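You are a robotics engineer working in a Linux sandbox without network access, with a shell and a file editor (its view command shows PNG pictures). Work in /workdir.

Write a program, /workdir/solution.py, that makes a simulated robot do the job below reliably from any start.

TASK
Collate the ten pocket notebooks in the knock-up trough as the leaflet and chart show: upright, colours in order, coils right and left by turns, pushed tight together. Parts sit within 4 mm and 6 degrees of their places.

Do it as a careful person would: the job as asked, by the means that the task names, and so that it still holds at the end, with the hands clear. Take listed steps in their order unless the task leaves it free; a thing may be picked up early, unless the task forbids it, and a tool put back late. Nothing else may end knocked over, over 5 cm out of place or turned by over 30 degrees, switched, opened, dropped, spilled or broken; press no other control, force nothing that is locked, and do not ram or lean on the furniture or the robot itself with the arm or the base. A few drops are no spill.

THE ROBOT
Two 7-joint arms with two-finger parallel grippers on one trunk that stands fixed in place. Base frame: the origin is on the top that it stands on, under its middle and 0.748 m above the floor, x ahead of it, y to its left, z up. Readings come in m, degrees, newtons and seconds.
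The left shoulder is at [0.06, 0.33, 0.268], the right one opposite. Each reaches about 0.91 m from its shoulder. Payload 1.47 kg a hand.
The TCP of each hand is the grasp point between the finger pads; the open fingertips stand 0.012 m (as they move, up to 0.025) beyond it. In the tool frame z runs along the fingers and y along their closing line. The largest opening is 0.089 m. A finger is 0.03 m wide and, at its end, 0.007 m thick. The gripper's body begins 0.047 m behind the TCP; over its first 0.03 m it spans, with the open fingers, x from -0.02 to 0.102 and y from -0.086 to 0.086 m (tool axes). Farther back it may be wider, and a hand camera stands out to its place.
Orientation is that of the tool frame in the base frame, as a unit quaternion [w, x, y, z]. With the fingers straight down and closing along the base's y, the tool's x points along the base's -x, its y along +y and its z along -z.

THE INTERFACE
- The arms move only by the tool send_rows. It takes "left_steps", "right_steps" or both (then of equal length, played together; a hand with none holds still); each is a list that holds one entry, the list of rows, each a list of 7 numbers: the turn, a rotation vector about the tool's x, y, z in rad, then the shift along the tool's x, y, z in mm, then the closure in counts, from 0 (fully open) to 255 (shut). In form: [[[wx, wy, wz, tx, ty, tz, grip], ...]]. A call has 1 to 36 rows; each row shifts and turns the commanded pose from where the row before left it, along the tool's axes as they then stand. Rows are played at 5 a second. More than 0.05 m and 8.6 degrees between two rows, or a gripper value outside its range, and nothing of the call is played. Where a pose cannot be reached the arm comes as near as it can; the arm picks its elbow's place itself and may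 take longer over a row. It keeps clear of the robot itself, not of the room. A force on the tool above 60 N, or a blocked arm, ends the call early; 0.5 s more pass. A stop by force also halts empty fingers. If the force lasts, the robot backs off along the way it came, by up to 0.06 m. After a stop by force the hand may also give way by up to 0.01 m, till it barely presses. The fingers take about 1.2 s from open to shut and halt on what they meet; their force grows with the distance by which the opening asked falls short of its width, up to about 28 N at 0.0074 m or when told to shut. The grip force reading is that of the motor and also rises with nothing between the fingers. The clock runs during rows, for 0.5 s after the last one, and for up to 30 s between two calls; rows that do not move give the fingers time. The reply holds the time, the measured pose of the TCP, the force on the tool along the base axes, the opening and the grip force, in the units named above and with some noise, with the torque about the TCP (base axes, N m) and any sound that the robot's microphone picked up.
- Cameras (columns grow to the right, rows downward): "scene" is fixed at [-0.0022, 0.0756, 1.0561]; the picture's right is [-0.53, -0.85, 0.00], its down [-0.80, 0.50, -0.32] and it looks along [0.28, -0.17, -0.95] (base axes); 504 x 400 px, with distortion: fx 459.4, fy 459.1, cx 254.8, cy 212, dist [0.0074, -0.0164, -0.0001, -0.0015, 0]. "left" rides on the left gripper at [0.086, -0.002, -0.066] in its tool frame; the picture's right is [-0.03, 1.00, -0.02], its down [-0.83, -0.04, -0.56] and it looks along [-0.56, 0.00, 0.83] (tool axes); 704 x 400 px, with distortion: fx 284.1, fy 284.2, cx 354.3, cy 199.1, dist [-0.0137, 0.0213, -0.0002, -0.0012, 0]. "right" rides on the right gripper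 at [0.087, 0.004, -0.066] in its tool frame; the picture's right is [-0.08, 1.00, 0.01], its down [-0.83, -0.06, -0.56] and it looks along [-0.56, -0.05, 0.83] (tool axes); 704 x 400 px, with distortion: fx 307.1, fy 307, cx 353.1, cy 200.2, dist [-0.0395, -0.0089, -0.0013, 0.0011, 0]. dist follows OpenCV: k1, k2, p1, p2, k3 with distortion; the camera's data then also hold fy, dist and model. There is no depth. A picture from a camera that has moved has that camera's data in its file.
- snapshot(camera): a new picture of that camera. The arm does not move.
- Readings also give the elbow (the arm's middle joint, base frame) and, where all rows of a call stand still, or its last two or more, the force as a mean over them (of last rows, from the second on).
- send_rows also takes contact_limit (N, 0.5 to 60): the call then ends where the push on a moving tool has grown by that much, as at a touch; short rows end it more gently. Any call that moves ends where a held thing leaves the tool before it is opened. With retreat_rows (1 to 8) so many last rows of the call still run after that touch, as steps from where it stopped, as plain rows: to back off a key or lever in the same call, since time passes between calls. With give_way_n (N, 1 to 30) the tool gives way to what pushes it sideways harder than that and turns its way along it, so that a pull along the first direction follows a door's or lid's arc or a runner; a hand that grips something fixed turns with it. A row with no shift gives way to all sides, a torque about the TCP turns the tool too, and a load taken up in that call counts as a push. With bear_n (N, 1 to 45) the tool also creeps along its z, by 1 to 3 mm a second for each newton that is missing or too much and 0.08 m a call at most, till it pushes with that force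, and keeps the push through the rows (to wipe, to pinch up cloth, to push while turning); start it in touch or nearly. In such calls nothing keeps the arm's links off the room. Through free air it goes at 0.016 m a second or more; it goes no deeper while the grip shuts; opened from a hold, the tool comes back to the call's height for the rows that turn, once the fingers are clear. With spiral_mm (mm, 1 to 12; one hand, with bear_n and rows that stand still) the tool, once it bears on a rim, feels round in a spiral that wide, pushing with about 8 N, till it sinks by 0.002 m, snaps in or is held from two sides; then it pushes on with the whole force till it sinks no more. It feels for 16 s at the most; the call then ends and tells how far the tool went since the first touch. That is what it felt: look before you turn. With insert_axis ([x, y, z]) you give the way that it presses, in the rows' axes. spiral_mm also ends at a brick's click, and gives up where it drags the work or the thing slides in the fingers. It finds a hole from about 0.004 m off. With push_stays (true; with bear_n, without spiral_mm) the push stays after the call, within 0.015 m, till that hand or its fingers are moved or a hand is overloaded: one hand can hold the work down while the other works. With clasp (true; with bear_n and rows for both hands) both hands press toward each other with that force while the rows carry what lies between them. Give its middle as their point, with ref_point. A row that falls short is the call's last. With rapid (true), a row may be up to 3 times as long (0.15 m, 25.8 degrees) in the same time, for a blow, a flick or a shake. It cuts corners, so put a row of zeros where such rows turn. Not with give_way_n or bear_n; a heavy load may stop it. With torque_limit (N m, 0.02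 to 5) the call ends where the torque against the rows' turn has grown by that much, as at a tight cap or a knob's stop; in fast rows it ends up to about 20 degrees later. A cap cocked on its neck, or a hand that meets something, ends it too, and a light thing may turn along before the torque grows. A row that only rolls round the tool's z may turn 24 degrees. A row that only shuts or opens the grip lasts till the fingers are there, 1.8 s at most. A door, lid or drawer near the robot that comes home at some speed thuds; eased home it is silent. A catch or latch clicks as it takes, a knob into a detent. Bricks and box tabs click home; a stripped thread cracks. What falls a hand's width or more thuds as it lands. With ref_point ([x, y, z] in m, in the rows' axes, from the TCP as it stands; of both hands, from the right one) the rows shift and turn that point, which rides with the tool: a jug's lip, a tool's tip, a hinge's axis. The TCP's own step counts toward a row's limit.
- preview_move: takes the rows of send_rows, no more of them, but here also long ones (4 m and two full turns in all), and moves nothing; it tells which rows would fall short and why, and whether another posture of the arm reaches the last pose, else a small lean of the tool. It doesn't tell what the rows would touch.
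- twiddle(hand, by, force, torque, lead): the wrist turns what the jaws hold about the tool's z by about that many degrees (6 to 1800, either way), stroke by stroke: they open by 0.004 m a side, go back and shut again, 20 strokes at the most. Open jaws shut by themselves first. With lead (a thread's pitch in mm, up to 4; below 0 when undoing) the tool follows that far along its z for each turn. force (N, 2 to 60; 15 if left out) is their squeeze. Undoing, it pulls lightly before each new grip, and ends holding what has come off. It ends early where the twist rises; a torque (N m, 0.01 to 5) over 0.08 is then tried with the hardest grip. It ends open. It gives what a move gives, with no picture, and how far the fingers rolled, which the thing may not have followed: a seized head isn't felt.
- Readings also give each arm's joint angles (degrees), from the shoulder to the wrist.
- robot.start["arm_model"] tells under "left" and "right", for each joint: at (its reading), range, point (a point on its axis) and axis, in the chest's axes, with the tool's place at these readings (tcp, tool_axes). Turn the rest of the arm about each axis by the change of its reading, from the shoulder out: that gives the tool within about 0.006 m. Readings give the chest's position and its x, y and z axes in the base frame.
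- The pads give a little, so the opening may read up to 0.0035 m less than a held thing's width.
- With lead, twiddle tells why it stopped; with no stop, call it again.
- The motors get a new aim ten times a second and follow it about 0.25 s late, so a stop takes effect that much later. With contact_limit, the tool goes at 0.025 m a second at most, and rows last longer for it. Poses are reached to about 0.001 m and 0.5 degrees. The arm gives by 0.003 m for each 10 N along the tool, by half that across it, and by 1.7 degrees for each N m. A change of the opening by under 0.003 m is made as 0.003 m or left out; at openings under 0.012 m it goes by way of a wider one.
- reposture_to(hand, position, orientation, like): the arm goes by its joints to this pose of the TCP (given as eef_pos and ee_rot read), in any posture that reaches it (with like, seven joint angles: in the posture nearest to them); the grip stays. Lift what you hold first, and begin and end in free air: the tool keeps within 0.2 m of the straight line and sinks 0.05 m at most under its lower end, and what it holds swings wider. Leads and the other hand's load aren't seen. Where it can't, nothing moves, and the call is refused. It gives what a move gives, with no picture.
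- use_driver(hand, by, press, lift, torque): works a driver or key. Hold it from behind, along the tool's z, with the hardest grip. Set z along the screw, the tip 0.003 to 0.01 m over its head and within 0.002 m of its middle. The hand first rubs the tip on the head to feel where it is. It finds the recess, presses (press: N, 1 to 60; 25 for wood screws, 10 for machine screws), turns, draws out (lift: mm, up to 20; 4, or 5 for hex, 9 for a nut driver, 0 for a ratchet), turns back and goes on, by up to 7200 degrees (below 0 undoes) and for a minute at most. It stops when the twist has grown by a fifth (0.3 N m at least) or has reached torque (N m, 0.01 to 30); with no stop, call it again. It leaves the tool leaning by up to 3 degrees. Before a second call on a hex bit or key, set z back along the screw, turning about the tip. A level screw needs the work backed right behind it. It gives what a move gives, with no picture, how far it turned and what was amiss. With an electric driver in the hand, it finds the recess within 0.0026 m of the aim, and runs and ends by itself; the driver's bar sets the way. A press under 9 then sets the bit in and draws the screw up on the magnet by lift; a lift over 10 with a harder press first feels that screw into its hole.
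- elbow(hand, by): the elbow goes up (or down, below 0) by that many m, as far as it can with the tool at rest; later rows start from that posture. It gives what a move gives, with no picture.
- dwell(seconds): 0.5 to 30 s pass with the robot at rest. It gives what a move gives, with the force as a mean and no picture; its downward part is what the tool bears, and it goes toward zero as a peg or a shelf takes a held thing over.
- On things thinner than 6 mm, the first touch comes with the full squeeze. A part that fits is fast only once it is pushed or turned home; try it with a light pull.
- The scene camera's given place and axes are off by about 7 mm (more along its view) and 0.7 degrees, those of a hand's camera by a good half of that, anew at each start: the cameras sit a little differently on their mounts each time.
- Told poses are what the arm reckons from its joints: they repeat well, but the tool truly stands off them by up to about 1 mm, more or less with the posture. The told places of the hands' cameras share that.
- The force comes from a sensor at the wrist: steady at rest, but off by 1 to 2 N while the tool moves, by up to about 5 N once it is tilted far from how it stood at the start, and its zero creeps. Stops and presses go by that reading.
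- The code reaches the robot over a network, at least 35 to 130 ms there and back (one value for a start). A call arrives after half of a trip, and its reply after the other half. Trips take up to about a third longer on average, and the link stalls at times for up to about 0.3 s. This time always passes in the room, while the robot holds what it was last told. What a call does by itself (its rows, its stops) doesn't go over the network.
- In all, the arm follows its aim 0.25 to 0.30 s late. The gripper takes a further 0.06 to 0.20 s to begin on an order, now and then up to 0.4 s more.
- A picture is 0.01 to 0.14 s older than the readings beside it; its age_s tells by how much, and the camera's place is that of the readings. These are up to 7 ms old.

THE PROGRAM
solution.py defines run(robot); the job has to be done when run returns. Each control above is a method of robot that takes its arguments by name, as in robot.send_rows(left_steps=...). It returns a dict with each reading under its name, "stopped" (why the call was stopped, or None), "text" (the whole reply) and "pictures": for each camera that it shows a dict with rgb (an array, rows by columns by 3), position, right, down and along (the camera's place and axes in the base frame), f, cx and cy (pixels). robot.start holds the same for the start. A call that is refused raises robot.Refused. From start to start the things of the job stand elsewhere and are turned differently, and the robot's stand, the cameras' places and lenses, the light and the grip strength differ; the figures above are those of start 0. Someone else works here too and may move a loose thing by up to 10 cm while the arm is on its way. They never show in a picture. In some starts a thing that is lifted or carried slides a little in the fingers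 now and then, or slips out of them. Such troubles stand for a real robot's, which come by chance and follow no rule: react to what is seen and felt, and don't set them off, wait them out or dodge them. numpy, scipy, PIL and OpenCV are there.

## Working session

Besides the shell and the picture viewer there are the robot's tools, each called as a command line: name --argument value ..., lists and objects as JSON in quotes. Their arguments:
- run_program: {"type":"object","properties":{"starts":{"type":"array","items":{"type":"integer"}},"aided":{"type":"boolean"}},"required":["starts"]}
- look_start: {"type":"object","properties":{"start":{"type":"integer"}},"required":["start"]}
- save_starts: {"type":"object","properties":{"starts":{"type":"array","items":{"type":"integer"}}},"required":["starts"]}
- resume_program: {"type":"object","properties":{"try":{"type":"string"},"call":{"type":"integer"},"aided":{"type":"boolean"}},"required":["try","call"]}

Start 0 reads:
time: 0.0
left_eef_pos: [0.3902, 0.0299, 0.3108]
left_ee_rot: [0.0, 0.001, 1.0, 0.0]
left_ft_force: [0.0, 0.0, 0.0]
left_wrist_torque: [0.0, 0.0, 0.0]
left_opening: 0.0887
left_grasp_force: 0.0
left_joint angles: [38.2, -6.5, 3.8, 110.5, 0.5, 76.0, -138.2]
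left_elbow: [0.0731, 0.316, 0.565]
right_eef_pos: [0.4474, -0.403, 0.2899]
right_ee_rot: [0.0, 0.0, 1.0, 0.0]
right_ft_force: [0.0, 0.0, 0.0]
right_wrist_torque: [0.0, 0.0, 0.0]
right_opening: 0.0887
right_grasp_force: 0.0
right_joint angles: [-61.2, -23.4, 42.8, 123.0, 16.2, 75.1, 154.9]
right_elbow: [0.0522, -0.2419, 0.5519]
chest position: [0.0001, -0.0, 0.2682]
chest axes: [[1.0, -0.0002, 0.0], [0.0002, 1.0, 0.0], [0.0, 0.0, 1.0]]
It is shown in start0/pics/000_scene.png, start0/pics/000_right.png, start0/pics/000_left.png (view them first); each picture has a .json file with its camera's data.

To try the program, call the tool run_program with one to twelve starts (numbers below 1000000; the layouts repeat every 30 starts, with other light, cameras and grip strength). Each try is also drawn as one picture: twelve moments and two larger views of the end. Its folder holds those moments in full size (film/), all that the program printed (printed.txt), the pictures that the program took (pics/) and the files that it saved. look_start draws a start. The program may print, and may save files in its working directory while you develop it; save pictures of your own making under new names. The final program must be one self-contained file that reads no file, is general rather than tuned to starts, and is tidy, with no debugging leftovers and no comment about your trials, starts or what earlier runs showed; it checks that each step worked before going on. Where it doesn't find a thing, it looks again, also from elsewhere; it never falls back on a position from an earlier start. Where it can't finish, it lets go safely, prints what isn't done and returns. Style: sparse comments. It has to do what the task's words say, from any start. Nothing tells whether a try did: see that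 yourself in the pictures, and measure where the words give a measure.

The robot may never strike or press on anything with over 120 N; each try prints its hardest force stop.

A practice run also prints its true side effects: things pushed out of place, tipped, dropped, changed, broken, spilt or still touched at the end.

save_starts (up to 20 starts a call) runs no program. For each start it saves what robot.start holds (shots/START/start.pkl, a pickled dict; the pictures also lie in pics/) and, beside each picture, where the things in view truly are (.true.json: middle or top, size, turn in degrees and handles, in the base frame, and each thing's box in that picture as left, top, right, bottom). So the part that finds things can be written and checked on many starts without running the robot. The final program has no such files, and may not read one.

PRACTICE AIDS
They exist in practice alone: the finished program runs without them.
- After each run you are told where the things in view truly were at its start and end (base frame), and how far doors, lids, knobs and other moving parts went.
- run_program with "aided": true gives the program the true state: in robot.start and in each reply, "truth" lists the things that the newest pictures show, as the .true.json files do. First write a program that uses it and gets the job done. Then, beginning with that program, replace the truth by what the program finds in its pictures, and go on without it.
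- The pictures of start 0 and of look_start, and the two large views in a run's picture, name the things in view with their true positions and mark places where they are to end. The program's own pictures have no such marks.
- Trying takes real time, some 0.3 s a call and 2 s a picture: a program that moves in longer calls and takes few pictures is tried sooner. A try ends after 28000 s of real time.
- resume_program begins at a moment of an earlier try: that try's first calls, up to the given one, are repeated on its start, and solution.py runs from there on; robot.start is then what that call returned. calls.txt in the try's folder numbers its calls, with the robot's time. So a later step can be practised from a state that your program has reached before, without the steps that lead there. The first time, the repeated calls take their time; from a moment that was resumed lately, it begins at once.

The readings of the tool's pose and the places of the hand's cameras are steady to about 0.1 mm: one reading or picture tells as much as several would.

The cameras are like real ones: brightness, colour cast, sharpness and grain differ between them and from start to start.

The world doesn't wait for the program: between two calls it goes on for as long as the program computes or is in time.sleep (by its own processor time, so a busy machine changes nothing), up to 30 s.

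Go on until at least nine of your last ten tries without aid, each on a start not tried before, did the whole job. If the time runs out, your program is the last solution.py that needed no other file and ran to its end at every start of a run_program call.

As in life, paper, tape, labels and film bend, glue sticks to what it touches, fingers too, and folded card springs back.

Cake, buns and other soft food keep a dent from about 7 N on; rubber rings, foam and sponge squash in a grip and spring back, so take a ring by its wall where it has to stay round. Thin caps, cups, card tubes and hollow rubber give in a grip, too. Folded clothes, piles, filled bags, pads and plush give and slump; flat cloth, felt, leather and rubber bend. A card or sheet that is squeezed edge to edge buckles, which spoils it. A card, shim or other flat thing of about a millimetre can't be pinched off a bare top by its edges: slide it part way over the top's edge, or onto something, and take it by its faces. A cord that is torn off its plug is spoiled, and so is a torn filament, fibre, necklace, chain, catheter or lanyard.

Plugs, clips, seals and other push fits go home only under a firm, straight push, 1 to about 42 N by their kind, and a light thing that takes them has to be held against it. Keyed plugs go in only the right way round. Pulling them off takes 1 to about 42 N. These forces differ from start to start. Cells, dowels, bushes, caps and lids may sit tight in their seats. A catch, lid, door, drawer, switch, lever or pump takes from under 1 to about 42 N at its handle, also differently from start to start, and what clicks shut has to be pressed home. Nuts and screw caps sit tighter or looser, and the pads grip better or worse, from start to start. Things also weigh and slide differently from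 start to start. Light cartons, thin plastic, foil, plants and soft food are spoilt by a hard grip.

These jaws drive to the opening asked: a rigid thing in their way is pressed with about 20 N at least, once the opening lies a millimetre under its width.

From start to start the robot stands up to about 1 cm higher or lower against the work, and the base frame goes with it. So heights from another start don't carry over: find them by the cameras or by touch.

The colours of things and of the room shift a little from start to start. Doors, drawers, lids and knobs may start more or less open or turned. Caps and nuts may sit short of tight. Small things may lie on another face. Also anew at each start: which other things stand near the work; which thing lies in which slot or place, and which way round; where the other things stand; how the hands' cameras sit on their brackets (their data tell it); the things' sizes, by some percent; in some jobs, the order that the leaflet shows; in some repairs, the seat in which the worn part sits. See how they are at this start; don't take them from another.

```bash
cd /workdir; ls -laR . | head -50; cat start0/pics/*.json; nproc; python3 -c "import cv2,scipy,numpy;print(cv2.__version__,scipy.__version__,numpy.__version__)"
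```

```text
.:
total 16
drwxr-xr-x  4 agent agent 4096 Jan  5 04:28 .
drwxr-xr-x 22 root  root  4096 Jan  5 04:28 ..
drwxr-xr-x  2 agent agent 4096 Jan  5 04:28 pics
drwxr-xr-x  3 agent agent 4096 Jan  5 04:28 start0

./pics:
total 8
drwxr-xr-x 2 agent agent 4096 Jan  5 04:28 .
drwxr-xr-x 4 agent agent 4096 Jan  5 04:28 ..

./start0:
total 12
drwxr-xr-x 3 agent agent 4096 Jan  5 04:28 .
drwxr-xr-x 4 agent agent 4096 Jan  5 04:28 ..
drwxr-xr-x 2 agent agent 4096 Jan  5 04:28 pics

./start0/pics:
total 1024
drwxr-xr-x 2 agent agent   4096 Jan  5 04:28 .
drwxr-xr-x 3 agent agent   4096 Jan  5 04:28 ..
-rw-r--r-- 1 agent agent    275 Jan  1  1970 000_left.json
-rw-r--r-- 1 agent agent 363059 Jan  1  1970 000_left.png
-rw-r--r-- 1 agent agent    277 Jan  1  1970 000_right.json
-rw-r--r-- 1 agent agent 317446 Jan  1  1970 000_right.png
-rw-r--r-- 1 agent agent    280 Jan  1  1970 000_scene.json
-rw-r--r-- 1 agent agent 343298 Jan  1  1970 000_scene.png
{"position": [0.3028, 0.0273, 0.3773], "right": [0.0342, 0.9991, 0.0242], "down": [0.8277, -0.042, 0.5595], "along": [0.56, 0.0009, -0.8285], "f": 284.1, "cx": 354.3, "cy": 199.1, "fy": 284.2, "dist": [-0.0137, 0.0213, -0.0002, -0.0012, 0], "model": "radial", "age_s": 0.048}{"position": [0.3602, -0.4, 0.3562], "right": [0.0772, 0.9969, -0.0122], "down": [0.8254, -0.057, 0.5618], "along": [0.5594, -0.0534, -0.8272], "f": 307.1, "cx": 353.1, "cy": 200.2, "fy": 307.0, "dist": [-0.0395, -0.0089, -0.0013, 0.0011, 0], "model": "radial", "age_s": 0.056}{"position": [-0.0022, 0.0756, 1.0561], "right": [-0.5263, -0.8503, 0.0], "down": [-0.8043, 0.4978, -0.3245], "along": [0.2759, -0.1708, -0.9459], "f": 459.4, "cx": 254.8, "cy": 212.0, "fy": 459.1, "dist": [0.0074, -0.0164, -0.0001, -0.0015, 0], "model": "radial", "age_s": 0.024}2
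4.12.0 1.16.1 2.3.5
```

View /workdir/start0/pics/000_scene.png

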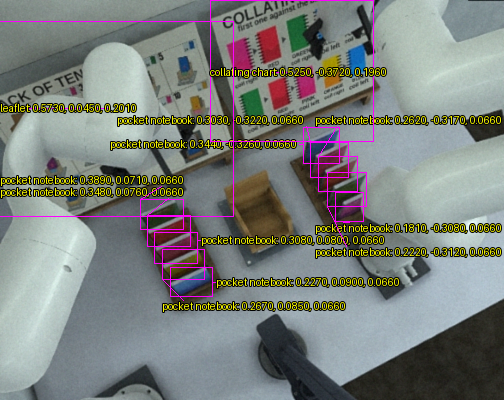

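View /workdir/start0/pics/000_right.png

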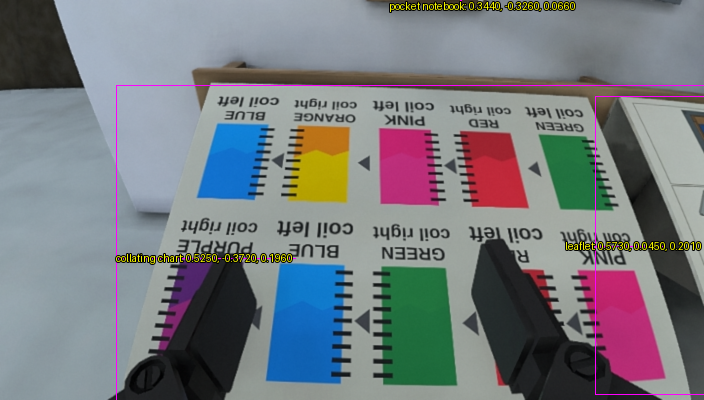

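View /workdir/start0/pics/000_left.png

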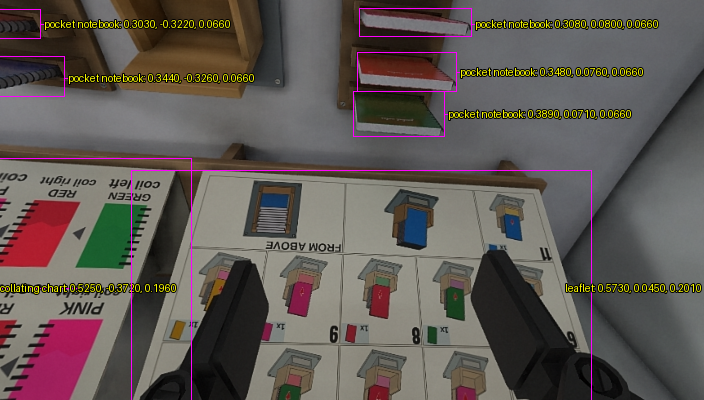

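save_starts --starts '[0,1,2,3,4,5,6,7,8,9,10,11,12,13,14,15,16,17,18,19]'

```text
shots/0: start.pkl, pics/000_scene.true.json, pics/000_right.true.json, pics/000_left.true.json
shots/1: start.pkl, pics/000_scene.true.json, pics/000_right.true.json, pics/000_left.true.json
shots/2: start.pkl, pics/000_scene.true.json, pics/000_right.true.json, pics/000_left.true.json
shots/3: start.pkl, pics/000_scene.true.json, pics/000_right.true.json, pics/000_left.true.json
shots/4: start.pkl, pics/000_scene.true.json, pics/000_right.true.json, pics/000_left.true.json
shots/5: start.pkl, pics/000_scene.true.json, pics/000_right.true.json, pics/000_left.true.json
shots/6: start.pkl, pics/000_scene.true.json, pics/000_right.true.json, pics/000_left.true.json
shots/7: start.pkl, pics/000_scene.true.json, pics/000_right.true.json, pics/000_left.true.json
shots/8: start.pkl, pics/000_scene.true.json, pics/000_right.true.json, pics/000_left.true.json
shots/9: start.pkl, pics/000_scene.true.json, pics/000_right.true.json, pics/000_left.true.json
shots/10: start.pkl, pics/000_scene.true.json, pics/000_right.true.json, pics/000_left.true.json
shots/11: start.pkl, pics/000_scene.true.json, pics/000_right.true.json, pics/000_left.true.json
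shots/12: start.pkl, pics/000_scene.true.json, pics/000_right.true.json, pics/000_left.true.json
shots/13: start.pkl, pics/000_scene.true.json, pics/000_right.true.json, pics/000_left.true.json
shots/14: start.pkl, pics/000_scene.true.json, pics/000_right.true.json, pics/000_left.true.json
shots/15: start.pkl, pics/000_scene.true.json, pics/000_right.true.json, pics/000_left.true.json
shots/16: start.pkl, pics/000_scene.true.json, pics/000_right.true.json, pics/000_left.true.json
shots/17: start.pkl, pics/000_scene.true.json, pics/000_right.true.json, pics/000_left.true.json
shots/18: start.pkl, pics/000_scene.true.json, pics/000_right.true.json, pics/000_left.true.json
shots/19: start.pkl, pics/000_scene.true.json, pics/000_right.true.json, pics/000_left.true.json
```

look_start --start 1

```text
time: 0.0
left_eef_pos: [0.3721, 0.2753, 0.3591]
left_ee_rot: [0.0, 0.0, 1.0, 0.0]
left_ft_force: [0.0, 0.0, 0.0]
left_wrist_torque: [0.0, 0.0, 0.0]
left_opening: 0.0888
left_grasp_force: 0.0
left_joint angles: [44.9, -34.9, -24.1, 123.4, -13.5, 89.1, -155.0]
left_elbow: [-0.016, 0.436, 0.5359]
right_eef_pos: [0.3794, -0.0974, 0.3675]
right_ee_rot: [0.0, 0.0, 1.0, 0.0]
right_ft_force: [0.0, 0.0, 0.0]
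right_wrist_torque: [0.0, 0.0, 0.0]
right_opening: 0.0888
right_grasp_force: 0.2
right_joint angles: [47.9, -16.0, -9.9, 110.2, -2.7, 85.5, -141.4]
right_elbow: [0.0461, -0.3589, 0.5641]
chest position: [0.0001, -0.0, 0.2682]
chest axes: [[1.0, 0.0004, 0.0], [-0.0004, 1.0, 0.0], [0.0, 0.0, 1.0]]
head pan, tilt: [1.8, 58.8]
pictures: runs/002_start1/pics/000_scene.png, runs/002_start1/pics/000_right.png, runs/002_start1/pics/000_left.png
```

save_starts --starts '[20,21,22,23,24,25,26,27,28,29]'

```text
shots/20: start.pkl, pics/000_scene.true.json, pics/000_right.true.json, pics/000_left.true.json
shots/21: start.pkl, pics/000_scene.true.json, pics/000_right.true.json, pics/000_left.true.json
shots/22: start.pkl, pics/000_scene.true.json, pics/000_right.true.json, pics/000_left.true.json
shots/23: start.pkl, pics/000_scene.true.json, pics/000_right.true.json, pics/000_left.true.json
shots/24: start.pkl, pics/000_scene.true.json, pics/000_right.true.json, pics/000_left.true.json
shots/25: start.pkl, pics/000_scene.true.json, pics/000_right.true.json, pics/000_left.true.json
shots/26: start.pkl, pics/000_scene.true.json, pics/000_right.true.json, pics/000_left.true.json
shots/27: start.pkl, pics/000_scene.true.json, pics/000_right.true.json, pics/000_left.true.json
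shots/28: start.pkl, pics/000_scene.true.json, pics/000_right.true.json, pics/000_left.true.json
shots/29: start.pkl, pics/000_scene.true.json, pics/000_right.true.json, pics/000_left.true.json
```

View /workdir/runs/002_start1/pics/000_scene.png

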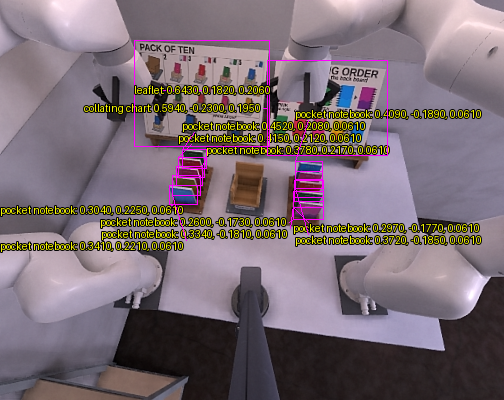

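View /workdir/runs/002_start1/pics/000_right.png

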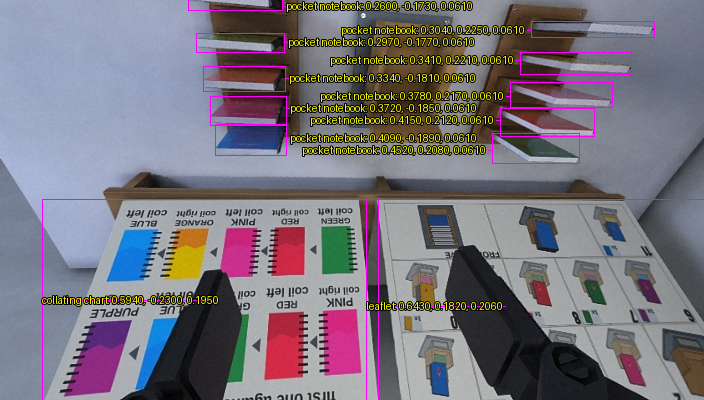

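View /workdir/runs/002_start1/pics/000_left.png

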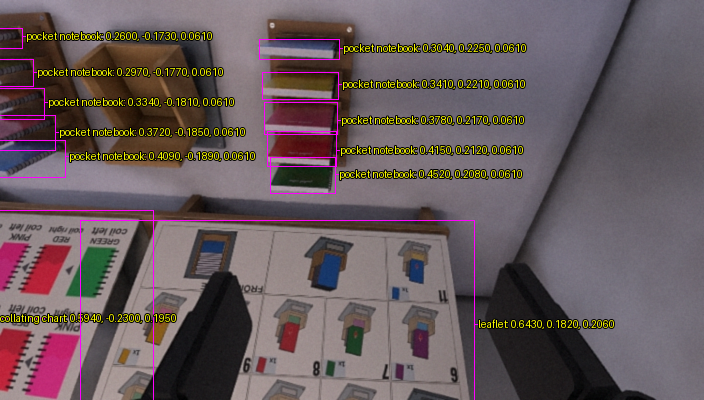

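```bash
cd /workdir; ls shots/0 shots/0/pics; cat shots/0/pics/000_scene.true.json; python3 -c "
import pickle
d=pickle.load(open('shots/0/start.pkl','rb'))
for k,v in d.items():
    if k!='pictures': print(k,v)
print({k:list(v) for k,v in d['pictures'].items()})
"
```

```text
shots/0:
pics
start.pkl

shots/0/pics:
000_left.json
000_left.png
000_left.true.json
000_right.json
000_right.png
000_right.true.json
000_scene.json
000_scene.png
000_scene.true.json
{"time_s": 0.0, "things": [{"name": "pocket notebook", "centre": [0.308, 0.08, 0.066], "size": [0.081, 0.008, 0.127], "yaw": -97.0, "tilt": 1, "foot_top_z": [0.002, 0.129], "box": [154, 232, 197, 263]}, {"name": "pocket notebook", "centre": [0.348, 0.076, 0.066], "size": [0.081, 0.008, 0.127], "yaw": -97.0, "tilt": 1, "foot_top_z": [0.002, 0.129], "box": [147, 215, 190, 246]}, {"name": "pocket notebook", "centre": [0.389, 0.071, 0.066], "size": [0.081, 0.008, 0.127], "yaw": -97.0, "tilt": 1, "foot_top_z": [0.002, 0.129], "box": [140, 199, 183, 229]}, {"name": "pocket notebook", "centre": [0.227, 0.09, 0.066], "size": [0.081, 0.008, 0.127], "yaw": -97.0, "tilt": 1, "foot_top_z": [0.002, 0.129], "box": [170, 267, 212, 296]}, {"name": "pocket notebook", "centre": [0.181, -0.308, 0.066], "size": [0.081, 0.008, 0.127], "yaw": -97.0, "tilt": 1, "foot_top_z": [0.002, 0.129], "box": [335, 192, 363, 221]}, {"name": "pocket notebook", "centre": [0.222, -0.312, 0.066], "size": [0.081, 0.008, 0.127], "yaw": -97.0, "tilt": 1, "foot_top_z": [0.002, 0.129], "box": [327, 172, 366, 206]}, {"name": "pocket notebook", "centre": [0.262, -0.317, 0.066], "size": [0.081, 0.008, 0.127], "yaw": -97.0, "tilt": 1, "foot_top_z": [0.002, 0.129], "box": [318, 156, 357, 191]}, {"name": "pocket notebook", "centre": [0.303, -0.322, 0.066], "size": [0.081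, 0.008, 0.127], "yaw": -97.0, "tilt": 1, "foot_top_z": [0.002, 0.129], "box": [310, 142, 348, 177]}, {"name": "pocket notebook", "centre": [0.267, 0.085, 0.066], "size": [0.081, 0.008, 0.127], "yaw": -97.0, "tilt": 1, "foot_top_z": [0.002, 0.129], "box": [162, 249, 204, 279]}, {"name": "pocket notebook", "centre": [0.344, -0.326, 0.066], "size": [0.081, 0.008, 0.127], "yaw": -97.0, "tilt": 1, "foot_top_z": [0.002, 0.129], "box": [303, 127, 339, 163]}, {"name": "collating chart", "centre": [0.525, -0.372, 0.196], "size": [0.351, 0.188, 0.259], "yaw": -97.0, "tilt": 0, "foot_top_z": [0.067, 0.326], "box": [210, 0, 373, 141]}, {"name": "leaflet", "centre": [0.573, 0.045, 0.201], "size": [0.423, 0.194, 0.267], "yaw": -97.0, "tilt": 0, "foot_top_z": [0.067, 0.334], "box": [-17, 21, 233, 216]}]}stopped None
text time: 0.0
left_eef_pos: [0.3902, 0.0299, 0.3108]
left_ee_rot: [0.0, 0.001, 1.0, 0.0]
left_ft_force: [0.0, 0.0, 0.0]
left_wrist_torque: [0.0, 0.0, 0.0]
left_opening: 0.0887
left_grasp_force: 0.0
left_joint angles: [38.2, -6.5, 3.8, 110.5, 0.5, 76.0, -138.2]
left_elbow: [0.0731, 0.316, 0.565]
right_eef_pos: [0.4474, -0.403, 0.2899]
right_ee_rot: [0.0, 0.0, 1.0, 0.0]
right_ft_force: [0.0, 0.0, 0.0]
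right_wrist_torque: [0.0, 0.0, 0.0]
right_opening: 0.0887
right_grasp_force: 0.0
right_joint angles: [-61.2, -23.4, 42.8, 123.0, 16.2, 75.1, 154.9]
right_elbow: [0.0522, -0.2419, 0.5519]
chest position: [0.0001, -0.0, 0.2682]
chest axes: [[1.0, -0.0002, 0.0], [0.0002, 1.0, 0.0], [0.0, 0.0, 1.0]]
time 0.0
left_eef_pos [0.3902, 0.0299, 0.3108]
left_ee_rot [0.0, 0.001, 1.0, 0.0]
left_ft_force [0.0, 0.0, 0.0]
left_wrist_torque [0.0, 0.0, 0.0]
left_opening 0.0887
left_grasp_force 0.0
left_joint angles [38.2, -6.5, 3.8, 110.5, 0.5, 76.0, -138.2]
left_elbow [0.0731, 0.316, 0.565]
right_eef_pos [0.4474, -0.403, 0.2899]
right_ee_rot [0.0, 0.0, 1.0, 0.0]
right_ft_force [0.0, 0.0, 0.0]
right_wrist_torque [0.0, 0.0, 0.0]
right_opening 0.0887
right_grasp_force 0.0
right_joint angles [-61.2, -23.4, 42.8, 123.0, 16.2, 75.1, 154.9]
right_elbow [0.0522, -0.2419, 0.5519]
chest position [0.0001, -0.0, 0.2682]
chest axes [[1.0, -0.0002, 0.0], [0.0002, 1.0, 0.0], [0.0, 0.0, 1.0]]
arm_model {'left': {'at': [38.19, -6.52, 3.81, 110.45, 0.46, 76.04, -138.23], 'range': [[-175.0, 175.0], [-116.0, 118.0], [-175.0, 175.0], [-3.0, 181.0], [-175.0, 175.0], [-95.0, 178.0], [-175.0, 175.0]], 'point': [[0.06, 0.33, 0.0], [0.06, 0.33, 0.0], [0.0339, 0.3506, 0.2911], [0.0726, 0.3156, 0.2971], [0.3336, 0.0809, 0.2897], [0.3336, 0.0809, 0.2897], [0.3902, 0.0301, 0.1928]], 'axis': [[0.0, 0.0, -1.0], [0.6183, 0.7859, 0.0], [0.0892, -0.0702, -0.9935], [0.6688, 0.7434, 0.0075], [-0.7227, 0.6478, 0.2411], [0.6674, 0.7447, -0.0003], [0.0, 0.0004, 1.0]], 'slides': [False, False, False, False, False, False, False], 'tcp': [0.3902, 0.03, 0.043], 'tool_axes': [[-1.0, 0.0016, 0.0], [0.0016, 1.0, -0.0004], [0.0, -0.0004, -1.0]]}, 'right': {'at': [-61.22, -23.42, 42.8, 123.02, 16.21, 75.13, 154.88], 'range': [[-175.0, 175.0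], [-116.0, 118.0], [-175.0, 175.0], [-3.0, 181.0], [-175.0, 175.0], [-95.0, 178.0], [-175.0, 175.0]], 'point': [[0.06, -0.33, 0.0], [0.06, -0.33, 0.0], [0.0039, -0.2279, 0.2689], [0.0522, -0.2417, 0.2842], [0.3784, -0.3707, 0.2686], [0.3784, -0.3707, 0.2686], [0.4473, -0.4031, 0.1717]], 'axis': [[0.0, 0.0, 1.0], [0.8765, 0.4815, 0.0], [-0.1914, 0.3484, 0.9176], [0.3429, 0.8997, -0.2701], [0.8754, -0.4103, -0.2555], [0.4243, 0.9055, -0.0002], [0.0009, -0.0007, -1.0]], 'slides': [False, False, False, False, False, False, False], 'tcp': [0.4475, -0.4032, 0.0219], 'tool_axes': [[-1.0, -0.0002, -0.0009], [-0.0002, 1.0, -0.0007], [0.0009, -0.0007, -1.0]]}}
{'scene': ['position', 'right', 'down', 'along', 'f', 'cx', 'cy', 'fy', 'dist', 'model', 'age_s', 'rgb'], 'right': ['position', 'right', 'down', 'along', 'f', 'cx', 'cy', 'fy', 'dist', 'model', 'age_s', 'rgb'], 'left': ['position', 'right', 'down', 'along', 'f', 'cx', 'cy', 'fy', 'dist', 'model', 'age_s', 'rgb']}
```

```bash
cd /workdir; mkdir -p v; cat > mont.py <<'E'
import cv2,numpy as np,sys
def mont(ims,cols,out,scale=1):
    ims=[cv2.imread(i) if isinstance(i,str) else i for i in ims]
    ims=[cv2.resize(i,None,fx=scale,fy=scale,interpolation=cv2.INTER_CUBIC if scale>1 else cv2.INTER_AREA) for i in ims]
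    h=max(i.shape[0] for i in ims);w=max(i.shape[1] for i in ims)
    rows=(len(ims)+cols-1)//cols
    M=np.zeros((rows*h,cols*w,3),np.uint8)
    for k,i in enumerate(ims): M[k//cols*h:k//cols*h+i.shape[0],k%cols*w:k%cols*w+i.shape[1]]=i
    cv2.imwrite(out,M)
if __name__=='__main__':
    mont(sys.argv[4:],int(sys.argv[2]),sys.argv[1],float(sys.argv[3]))
E
python3 mont.py v/s1.jpg 4 1 $(for i in 0 1 2 3 4 5 6 7 8 9 10 11; do echo shots/$i/pics/000_scene.png; done)
python3 - <<'E'
import json,pickle,numpy as np
for s in range(30):
    T={}
    for c in ['scene','left','right']:
        for t in json.load(open(f'shots/{s}/pics/000_{c}.true.json'))['things']:
            T[(t['name'],tuple(t['centre']))]=t
    nb=[t for t in T.values() if t['name']=='pocket notebook']
    C=np.array([t['centre'] for t in nb])
    d=pickle.load(open(f'shots/{s}/start.pkl','rb'))
    print(s,len(nb),C.mean(0).round(3),nb[0]['size'],set(t['yaw'] for t in nb),set(t['tilt'] for t in nb),nb[0]['foot_top_z'],[(t['name'][:12],t['centre']) for t in T.values() if t['name']!='pocket notebook'],d['pictures']['scene']['position'])
E
```

```text
0 10 [ 0.285 -0.118  0.066] [0.081, 0.008, 0.127] {-97.0} {1} [0.002, 0.129] [('collating ch', [0.525, -0.372, 0.196]), ('leaflet', [0.573, 0.045, 0.201])] [-0.0022  0.0756  1.0561]
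1 10 [0.356 0.018 0.061] [0.074, 0.007, 0.116] {-96.0} {1} [0.003, 0.119] [('collating ch', [0.594, -0.23, 0.195]), ('leaflet', [0.643, 0.182, 0.206])] [-0.0878  0.0021  0.7859]
2 10 [ 0.326 -0.059  0.062] [0.075, 0.008, 0.118] {-97.0} {1} [0.003, 0.121] [('collating ch', [0.564, -0.315, 0.204]), ('leaflet', [0.615, 0.099, 0.203])] [-0.42   -1.522   0.4768]
3 10 [ 0.337 -0.07   0.071] [0.082, 0.008, 0.128] {-93.0} {1} [0.007, 0.136] [('collating ch', [0.591, -0.31, 0.205]), ('leaflet', [0.615, 0.109, 0.209])] [-0.0338 -0.8501  0.5377]
4 10 [ 0.252 -0.042  0.071] [0.079, 0.008, 0.124] {-77.0} {1} [0.009, 0.133] [('leaflet', [0.467, 0.209, 0.2]), ('collating ch', [0.563, -0.202, 0.211])] [-0.0778 -0.1398  1.0747]
5 10 [0.309 0.034 0.068] [0.078, 0.008, 0.122] {-103.0} {1} [0.007, 0.129] [('collating ch', [0.523, -0.245, 0.208]), ('leaflet', [0.616, 0.164, 0.204])] [0.0576 0.1011 1.0961]
6 10 [ 0.306 -0.047  0.064] [0.081, 0.008, 0.127] {-98.0} {1} [0.001, 0.128] [('collating ch', [0.54, -0.307, 0.204]), ('leaflet', [0.6, 0.1, 0.192])] [-0.0924 -0.0147  0.783 ]
7 10 [ 0.28  -0.012  0.071] [0.078, 0.008, 0.122] {-76.0} {1} [0.01, 0.132] [('leaflet', [0.493, 0.244, 0.213]), ('collating ch', [0.595, -0.155, 0.198])] [ 0.124  -0.8671  0.4715]
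8 10 [ 0.304 -0.151  0.065] [0.081, 0.008, 0.127] {-94.0} {1} [0.001, 0.128] [('collating ch', [0.567, -0.384, 0.193]), ('leaflet', [0.583, 0.027, 0.202])] [-0.0935 -0.0236  0.7844]
9 10 [0.267 0.008 0.075] [0.085, 0.009, 0.132] {-78.0} {1} [0.008, 0.141] [('leaflet', [0.489, 0.257, 0.214]), ('collating ch', [0.58, -0.153, 0.212])] [ 0.0598 -0.8288  0.5742]
10 10 [ 0.265 -0.015  0.071] [0.08, 0.008, 0.124] {-98.0} {1} [0.009, 0.134] [('collating ch', [0.5, -0.276, 0.217]), ('leaflet', [0.561, 0.139, 0.198])] [-0.0936  0.0025  0.7806]
11 10 [ 0.365 -0.02   0.064] [0.074, 0.007, 0.116] {-80.0} {1} [0.006, 0.123] [('leaflet', [0.599, 0.207, 0.199]), ('collating ch', [0.663, -0.18, 0.195])] [-0.0057 -0.8172  0.4513]
12 10 [ 0.276 -0.123  0.069] [0.079, 0.008, 0.123] {-96.0} {1} [0.008, 0.131] [('leaflet', [0.564, 0.045, 0.216]), ('collating ch', [0.523, -0.373, 0.202])] [-0.1332  0.2464  1.3625]
13 10 [ 0.298 -0.018  0.076] [0.086, 0.009, 0.134] {-97.0} {1} [0.009, 0.143] [('leaflet', [0.591, 0.141, 0.214]), ('collating ch', [0.539, -0.281, 0.21])] [-0.0918  0.0056  0.7824]
14 10 [0.268 0.012 0.07 ] [0.08, 0.008, 0.124] {-58.0} {1} [0.008, 0.132] [('leaflet', [0.396, 0.32, 0.215]), ('collating ch', [0.617, -0.037, 0.204])] [ 0.449  -1.2478  0.4188]
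15 10 [ 0.272 -0.015  0.063] [0.075, 0.008, 0.118] {-78.0} {1} [0.004, 0.122] [('leaflet', [0.491, 0.233, 0.211]), ('collating ch', [0.582, -0.177, 0.212])] [-0.0945  0.0069  0.7801]
16 10 [0.283 0.06  0.068] [0.077, 0.008, 0.12] {-76.0} {1} [0.008, 0.128] [('leaflet', [0.495, 0.313, 0.211]), ('collating ch', [0.597, -0.094, 0.216])] [ 0.0658 -0.7659  0.5857]
17 10 [ 0.264 -0.012  0.073] [0.083, 0.008, 0.13] {-78.0} {1} [0.008, 0.138] [('leaflet', [0.495, 0.231, 0.207]), ('collating ch', [0.576, -0.175, 0.205])] [ 0.0101 -0.8455  0.549 ]
18 10 [ 0.248 -0.016  0.071] [0.08, 0.008, 0.126] {-82.0} {1} [0.008, 0.134] [('collating ch', [0.549, -0.199, 0.209]), ('leaflet', [0.487, 0.216, 0.211])] [-0.128   0.0527  1.065 ]
19 10 [ 0.349 -0.02   0.066] [0.077, 0.008, 0.12] {-93.0} {1} [0.006, 0.126] [('collating ch', [0.608, -0.259, 0.209]), ('leaflet', [0.631, 0.17, 0.208])] [-0.0886  0.0041  0.7852]
20 10 [0.268 0.018 0.07 ] [0.085, 0.009, 0.132] {-78.0} {1} [0.003, 0.136] [('leaflet', [0.481, 0.278, 0.201]), ('collating ch', [0.577, -0.145, 0.191])] [-0.1565 -0.0063  1.0505]
21 10 [ 0.333 -0.007  0.06 ] [0.076, 0.008, 0.118] {-76.0} {1} [0.0, 0.119] [('leaflet', [0.551, 0.25, 0.201]), ('collating ch', [0.646, -0.161, 0.191])] [ 0.2099 -0.8638  0.492 ]
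22 10 [0.295 0.027 0.065] [0.076, 0.008, 0.118] {-99.0} {1} [0.005, 0.124] [('collating ch', [0.525, -0.236, 0.211]), ('leaflet', [0.589, 0.18, 0.203])] [-0.0921  0.007   0.7822]
23 10 [ 0.326 -0.026  0.078] [0.086, 0.009, 0.134] {-101.0} {1} [0.01, 0.145] [('collating ch', [0.556, -0.298, 0.208]), ('leaflet', [0.629, 0.114, 0.206])] [-0.0253 -0.0509  1.0842]
24 10 [ 0.292 -0.006  0.07 ] [0.083, 0.008, 0.129] {-92.0} {1} [0.006, 0.135] [('collating ch', [0.555, -0.239, 0.196]), ('leaflet', [0.568, 0.18, 0.21])] [-0.0927  0.009   0.7818]
25 10 [ 0.263 -0.001  0.069] [0.079, 0.008, 0.124] {-54.0} {1} [0.007, 0.131] [('leaflet', [0.367, 0.315, 0.203]), ('collating ch', [0.606, -0.02, 0.202])] [ 0.3334 -0.9818  0.3857]
26 10 [ 0.259 -0.002  0.068] [0.083, 0.008, 0.129] {-76.0} {1} [0.004, 0.133] [('leaflet', [0.473, 0.25, 0.208]), ('collating ch', [0.572, -0.158, 0.21])] [-0.0968 -0.156   1.0661]
27 10 [ 0.341 -0.115  0.067] [0.076, 0.008, 0.119] {-90.0} {1} [0.008, 0.127] [('collating ch', [0.611, -0.317, 0.203]), ('leaflet', [0.601, 0.089, 0.196])] [-0.0863 -0.01    0.7882]
28 10 [0.319 0.036 0.061] [0.076, 0.008, 0.118] {-104.0} {1} [0.002, 0.12] [('leaflet', [0.62, 0.154, 0.201]), ('collating ch', [0.524, -0.239, 0.194])] [-0.0918  0.0115  0.7831]
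29 10 [ 0.345 -0.022  0.073] [0.083, 0.008, 0.129] {-103.0} {1} [0.008, 0.137] [('collating ch', [0.555, -0.28, 0.196]), ('leaflet', [0.647, 0.119, 0.198])] [-0.0887 -0.0033  0.7852]
```

View /workdir/v/s1.jpg

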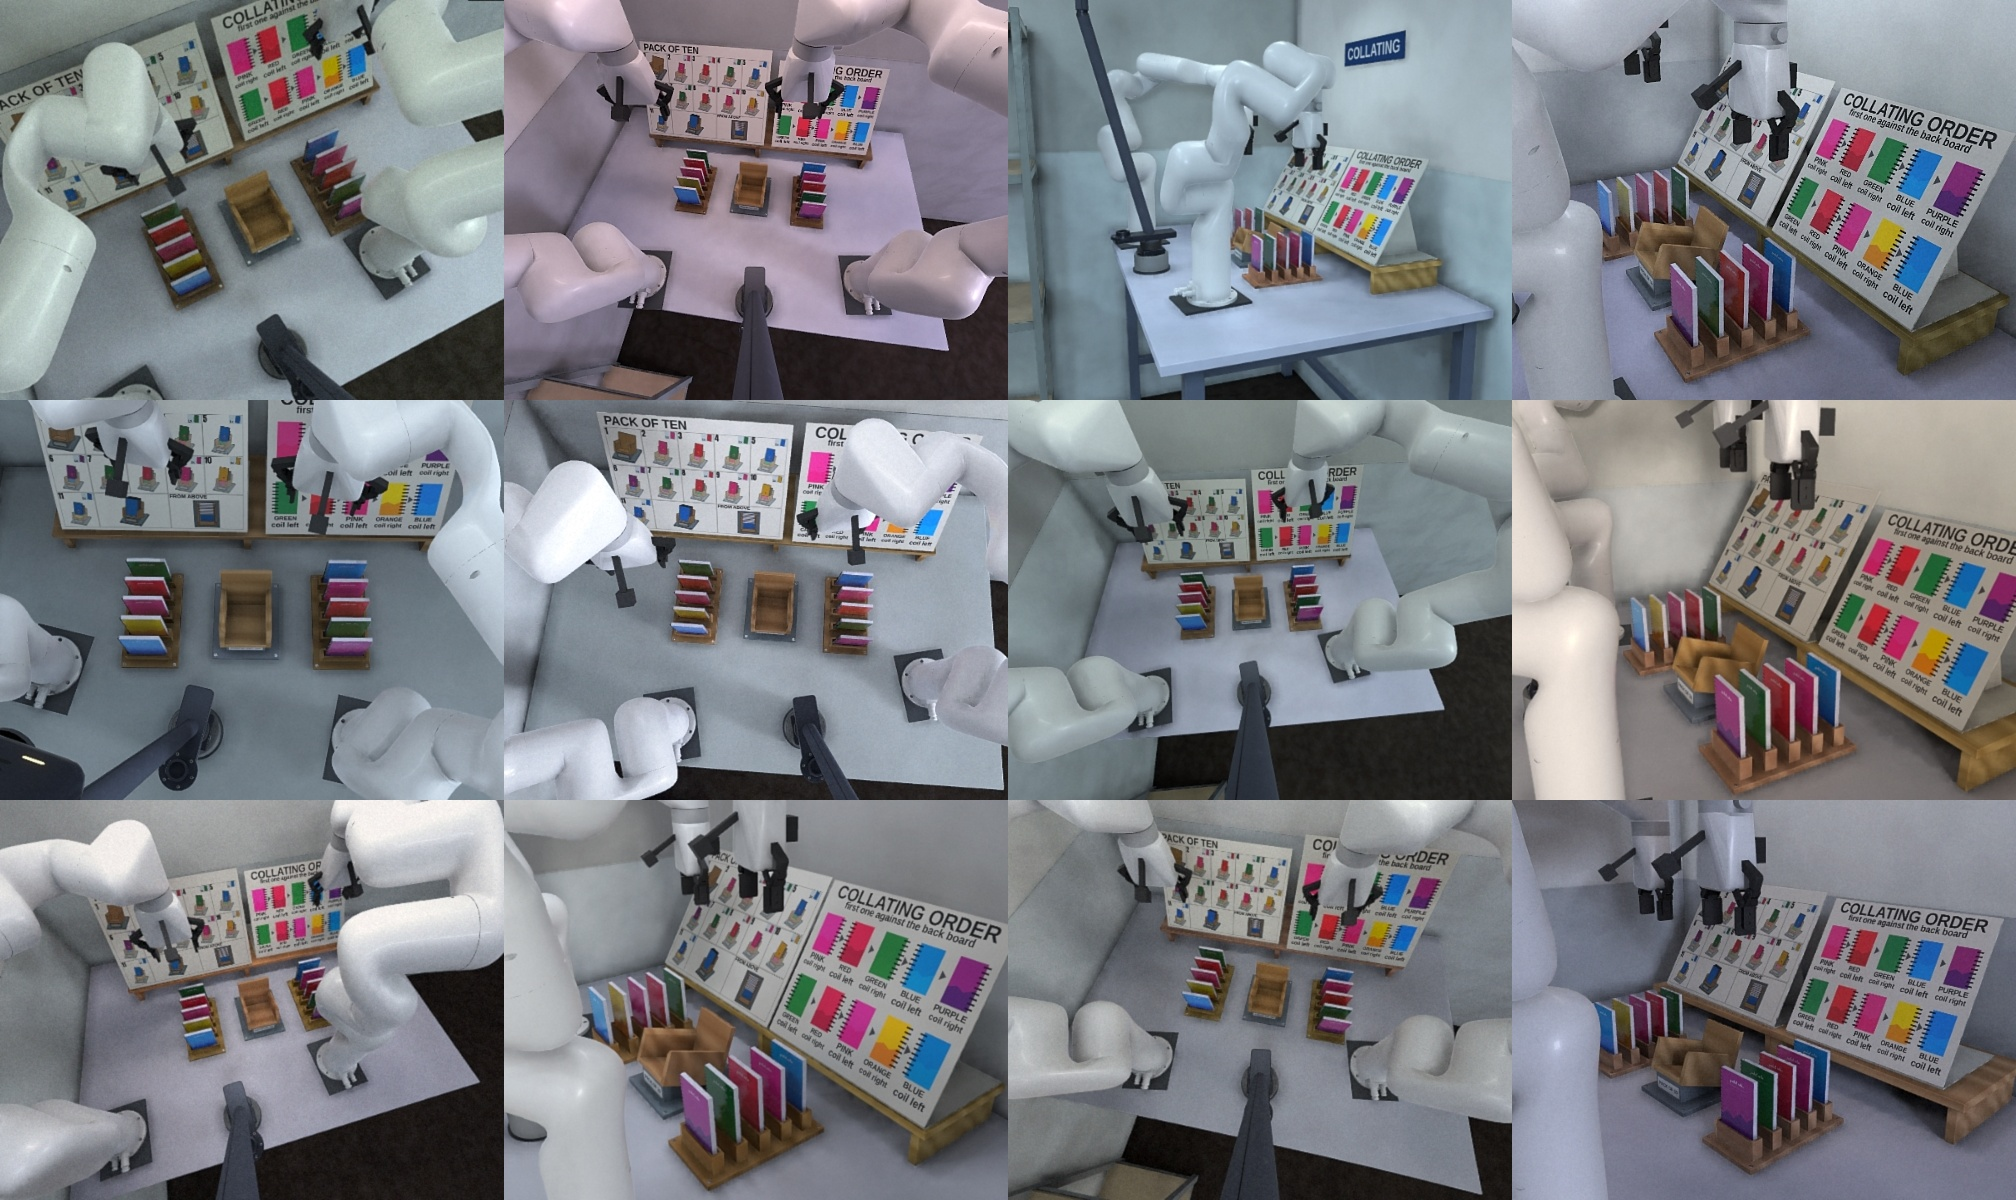

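```bash
cd /workdir; python3 mont.py v/s2.jpg 5 0.8 $(for i in $(seq 12 29); do echo shots/$i/pics/000_scene.png; done)
python3 - <<'E'
import cv2
from mont import mont
ims=[cv2.imread(f'shots/{s}/pics/000_scene.png')[150:400,60:330] for s in (3,7,9,11,16,21)]
mont(ims,3,'v/s3.jpg',2.4)
E
```

```text
(no output)
```

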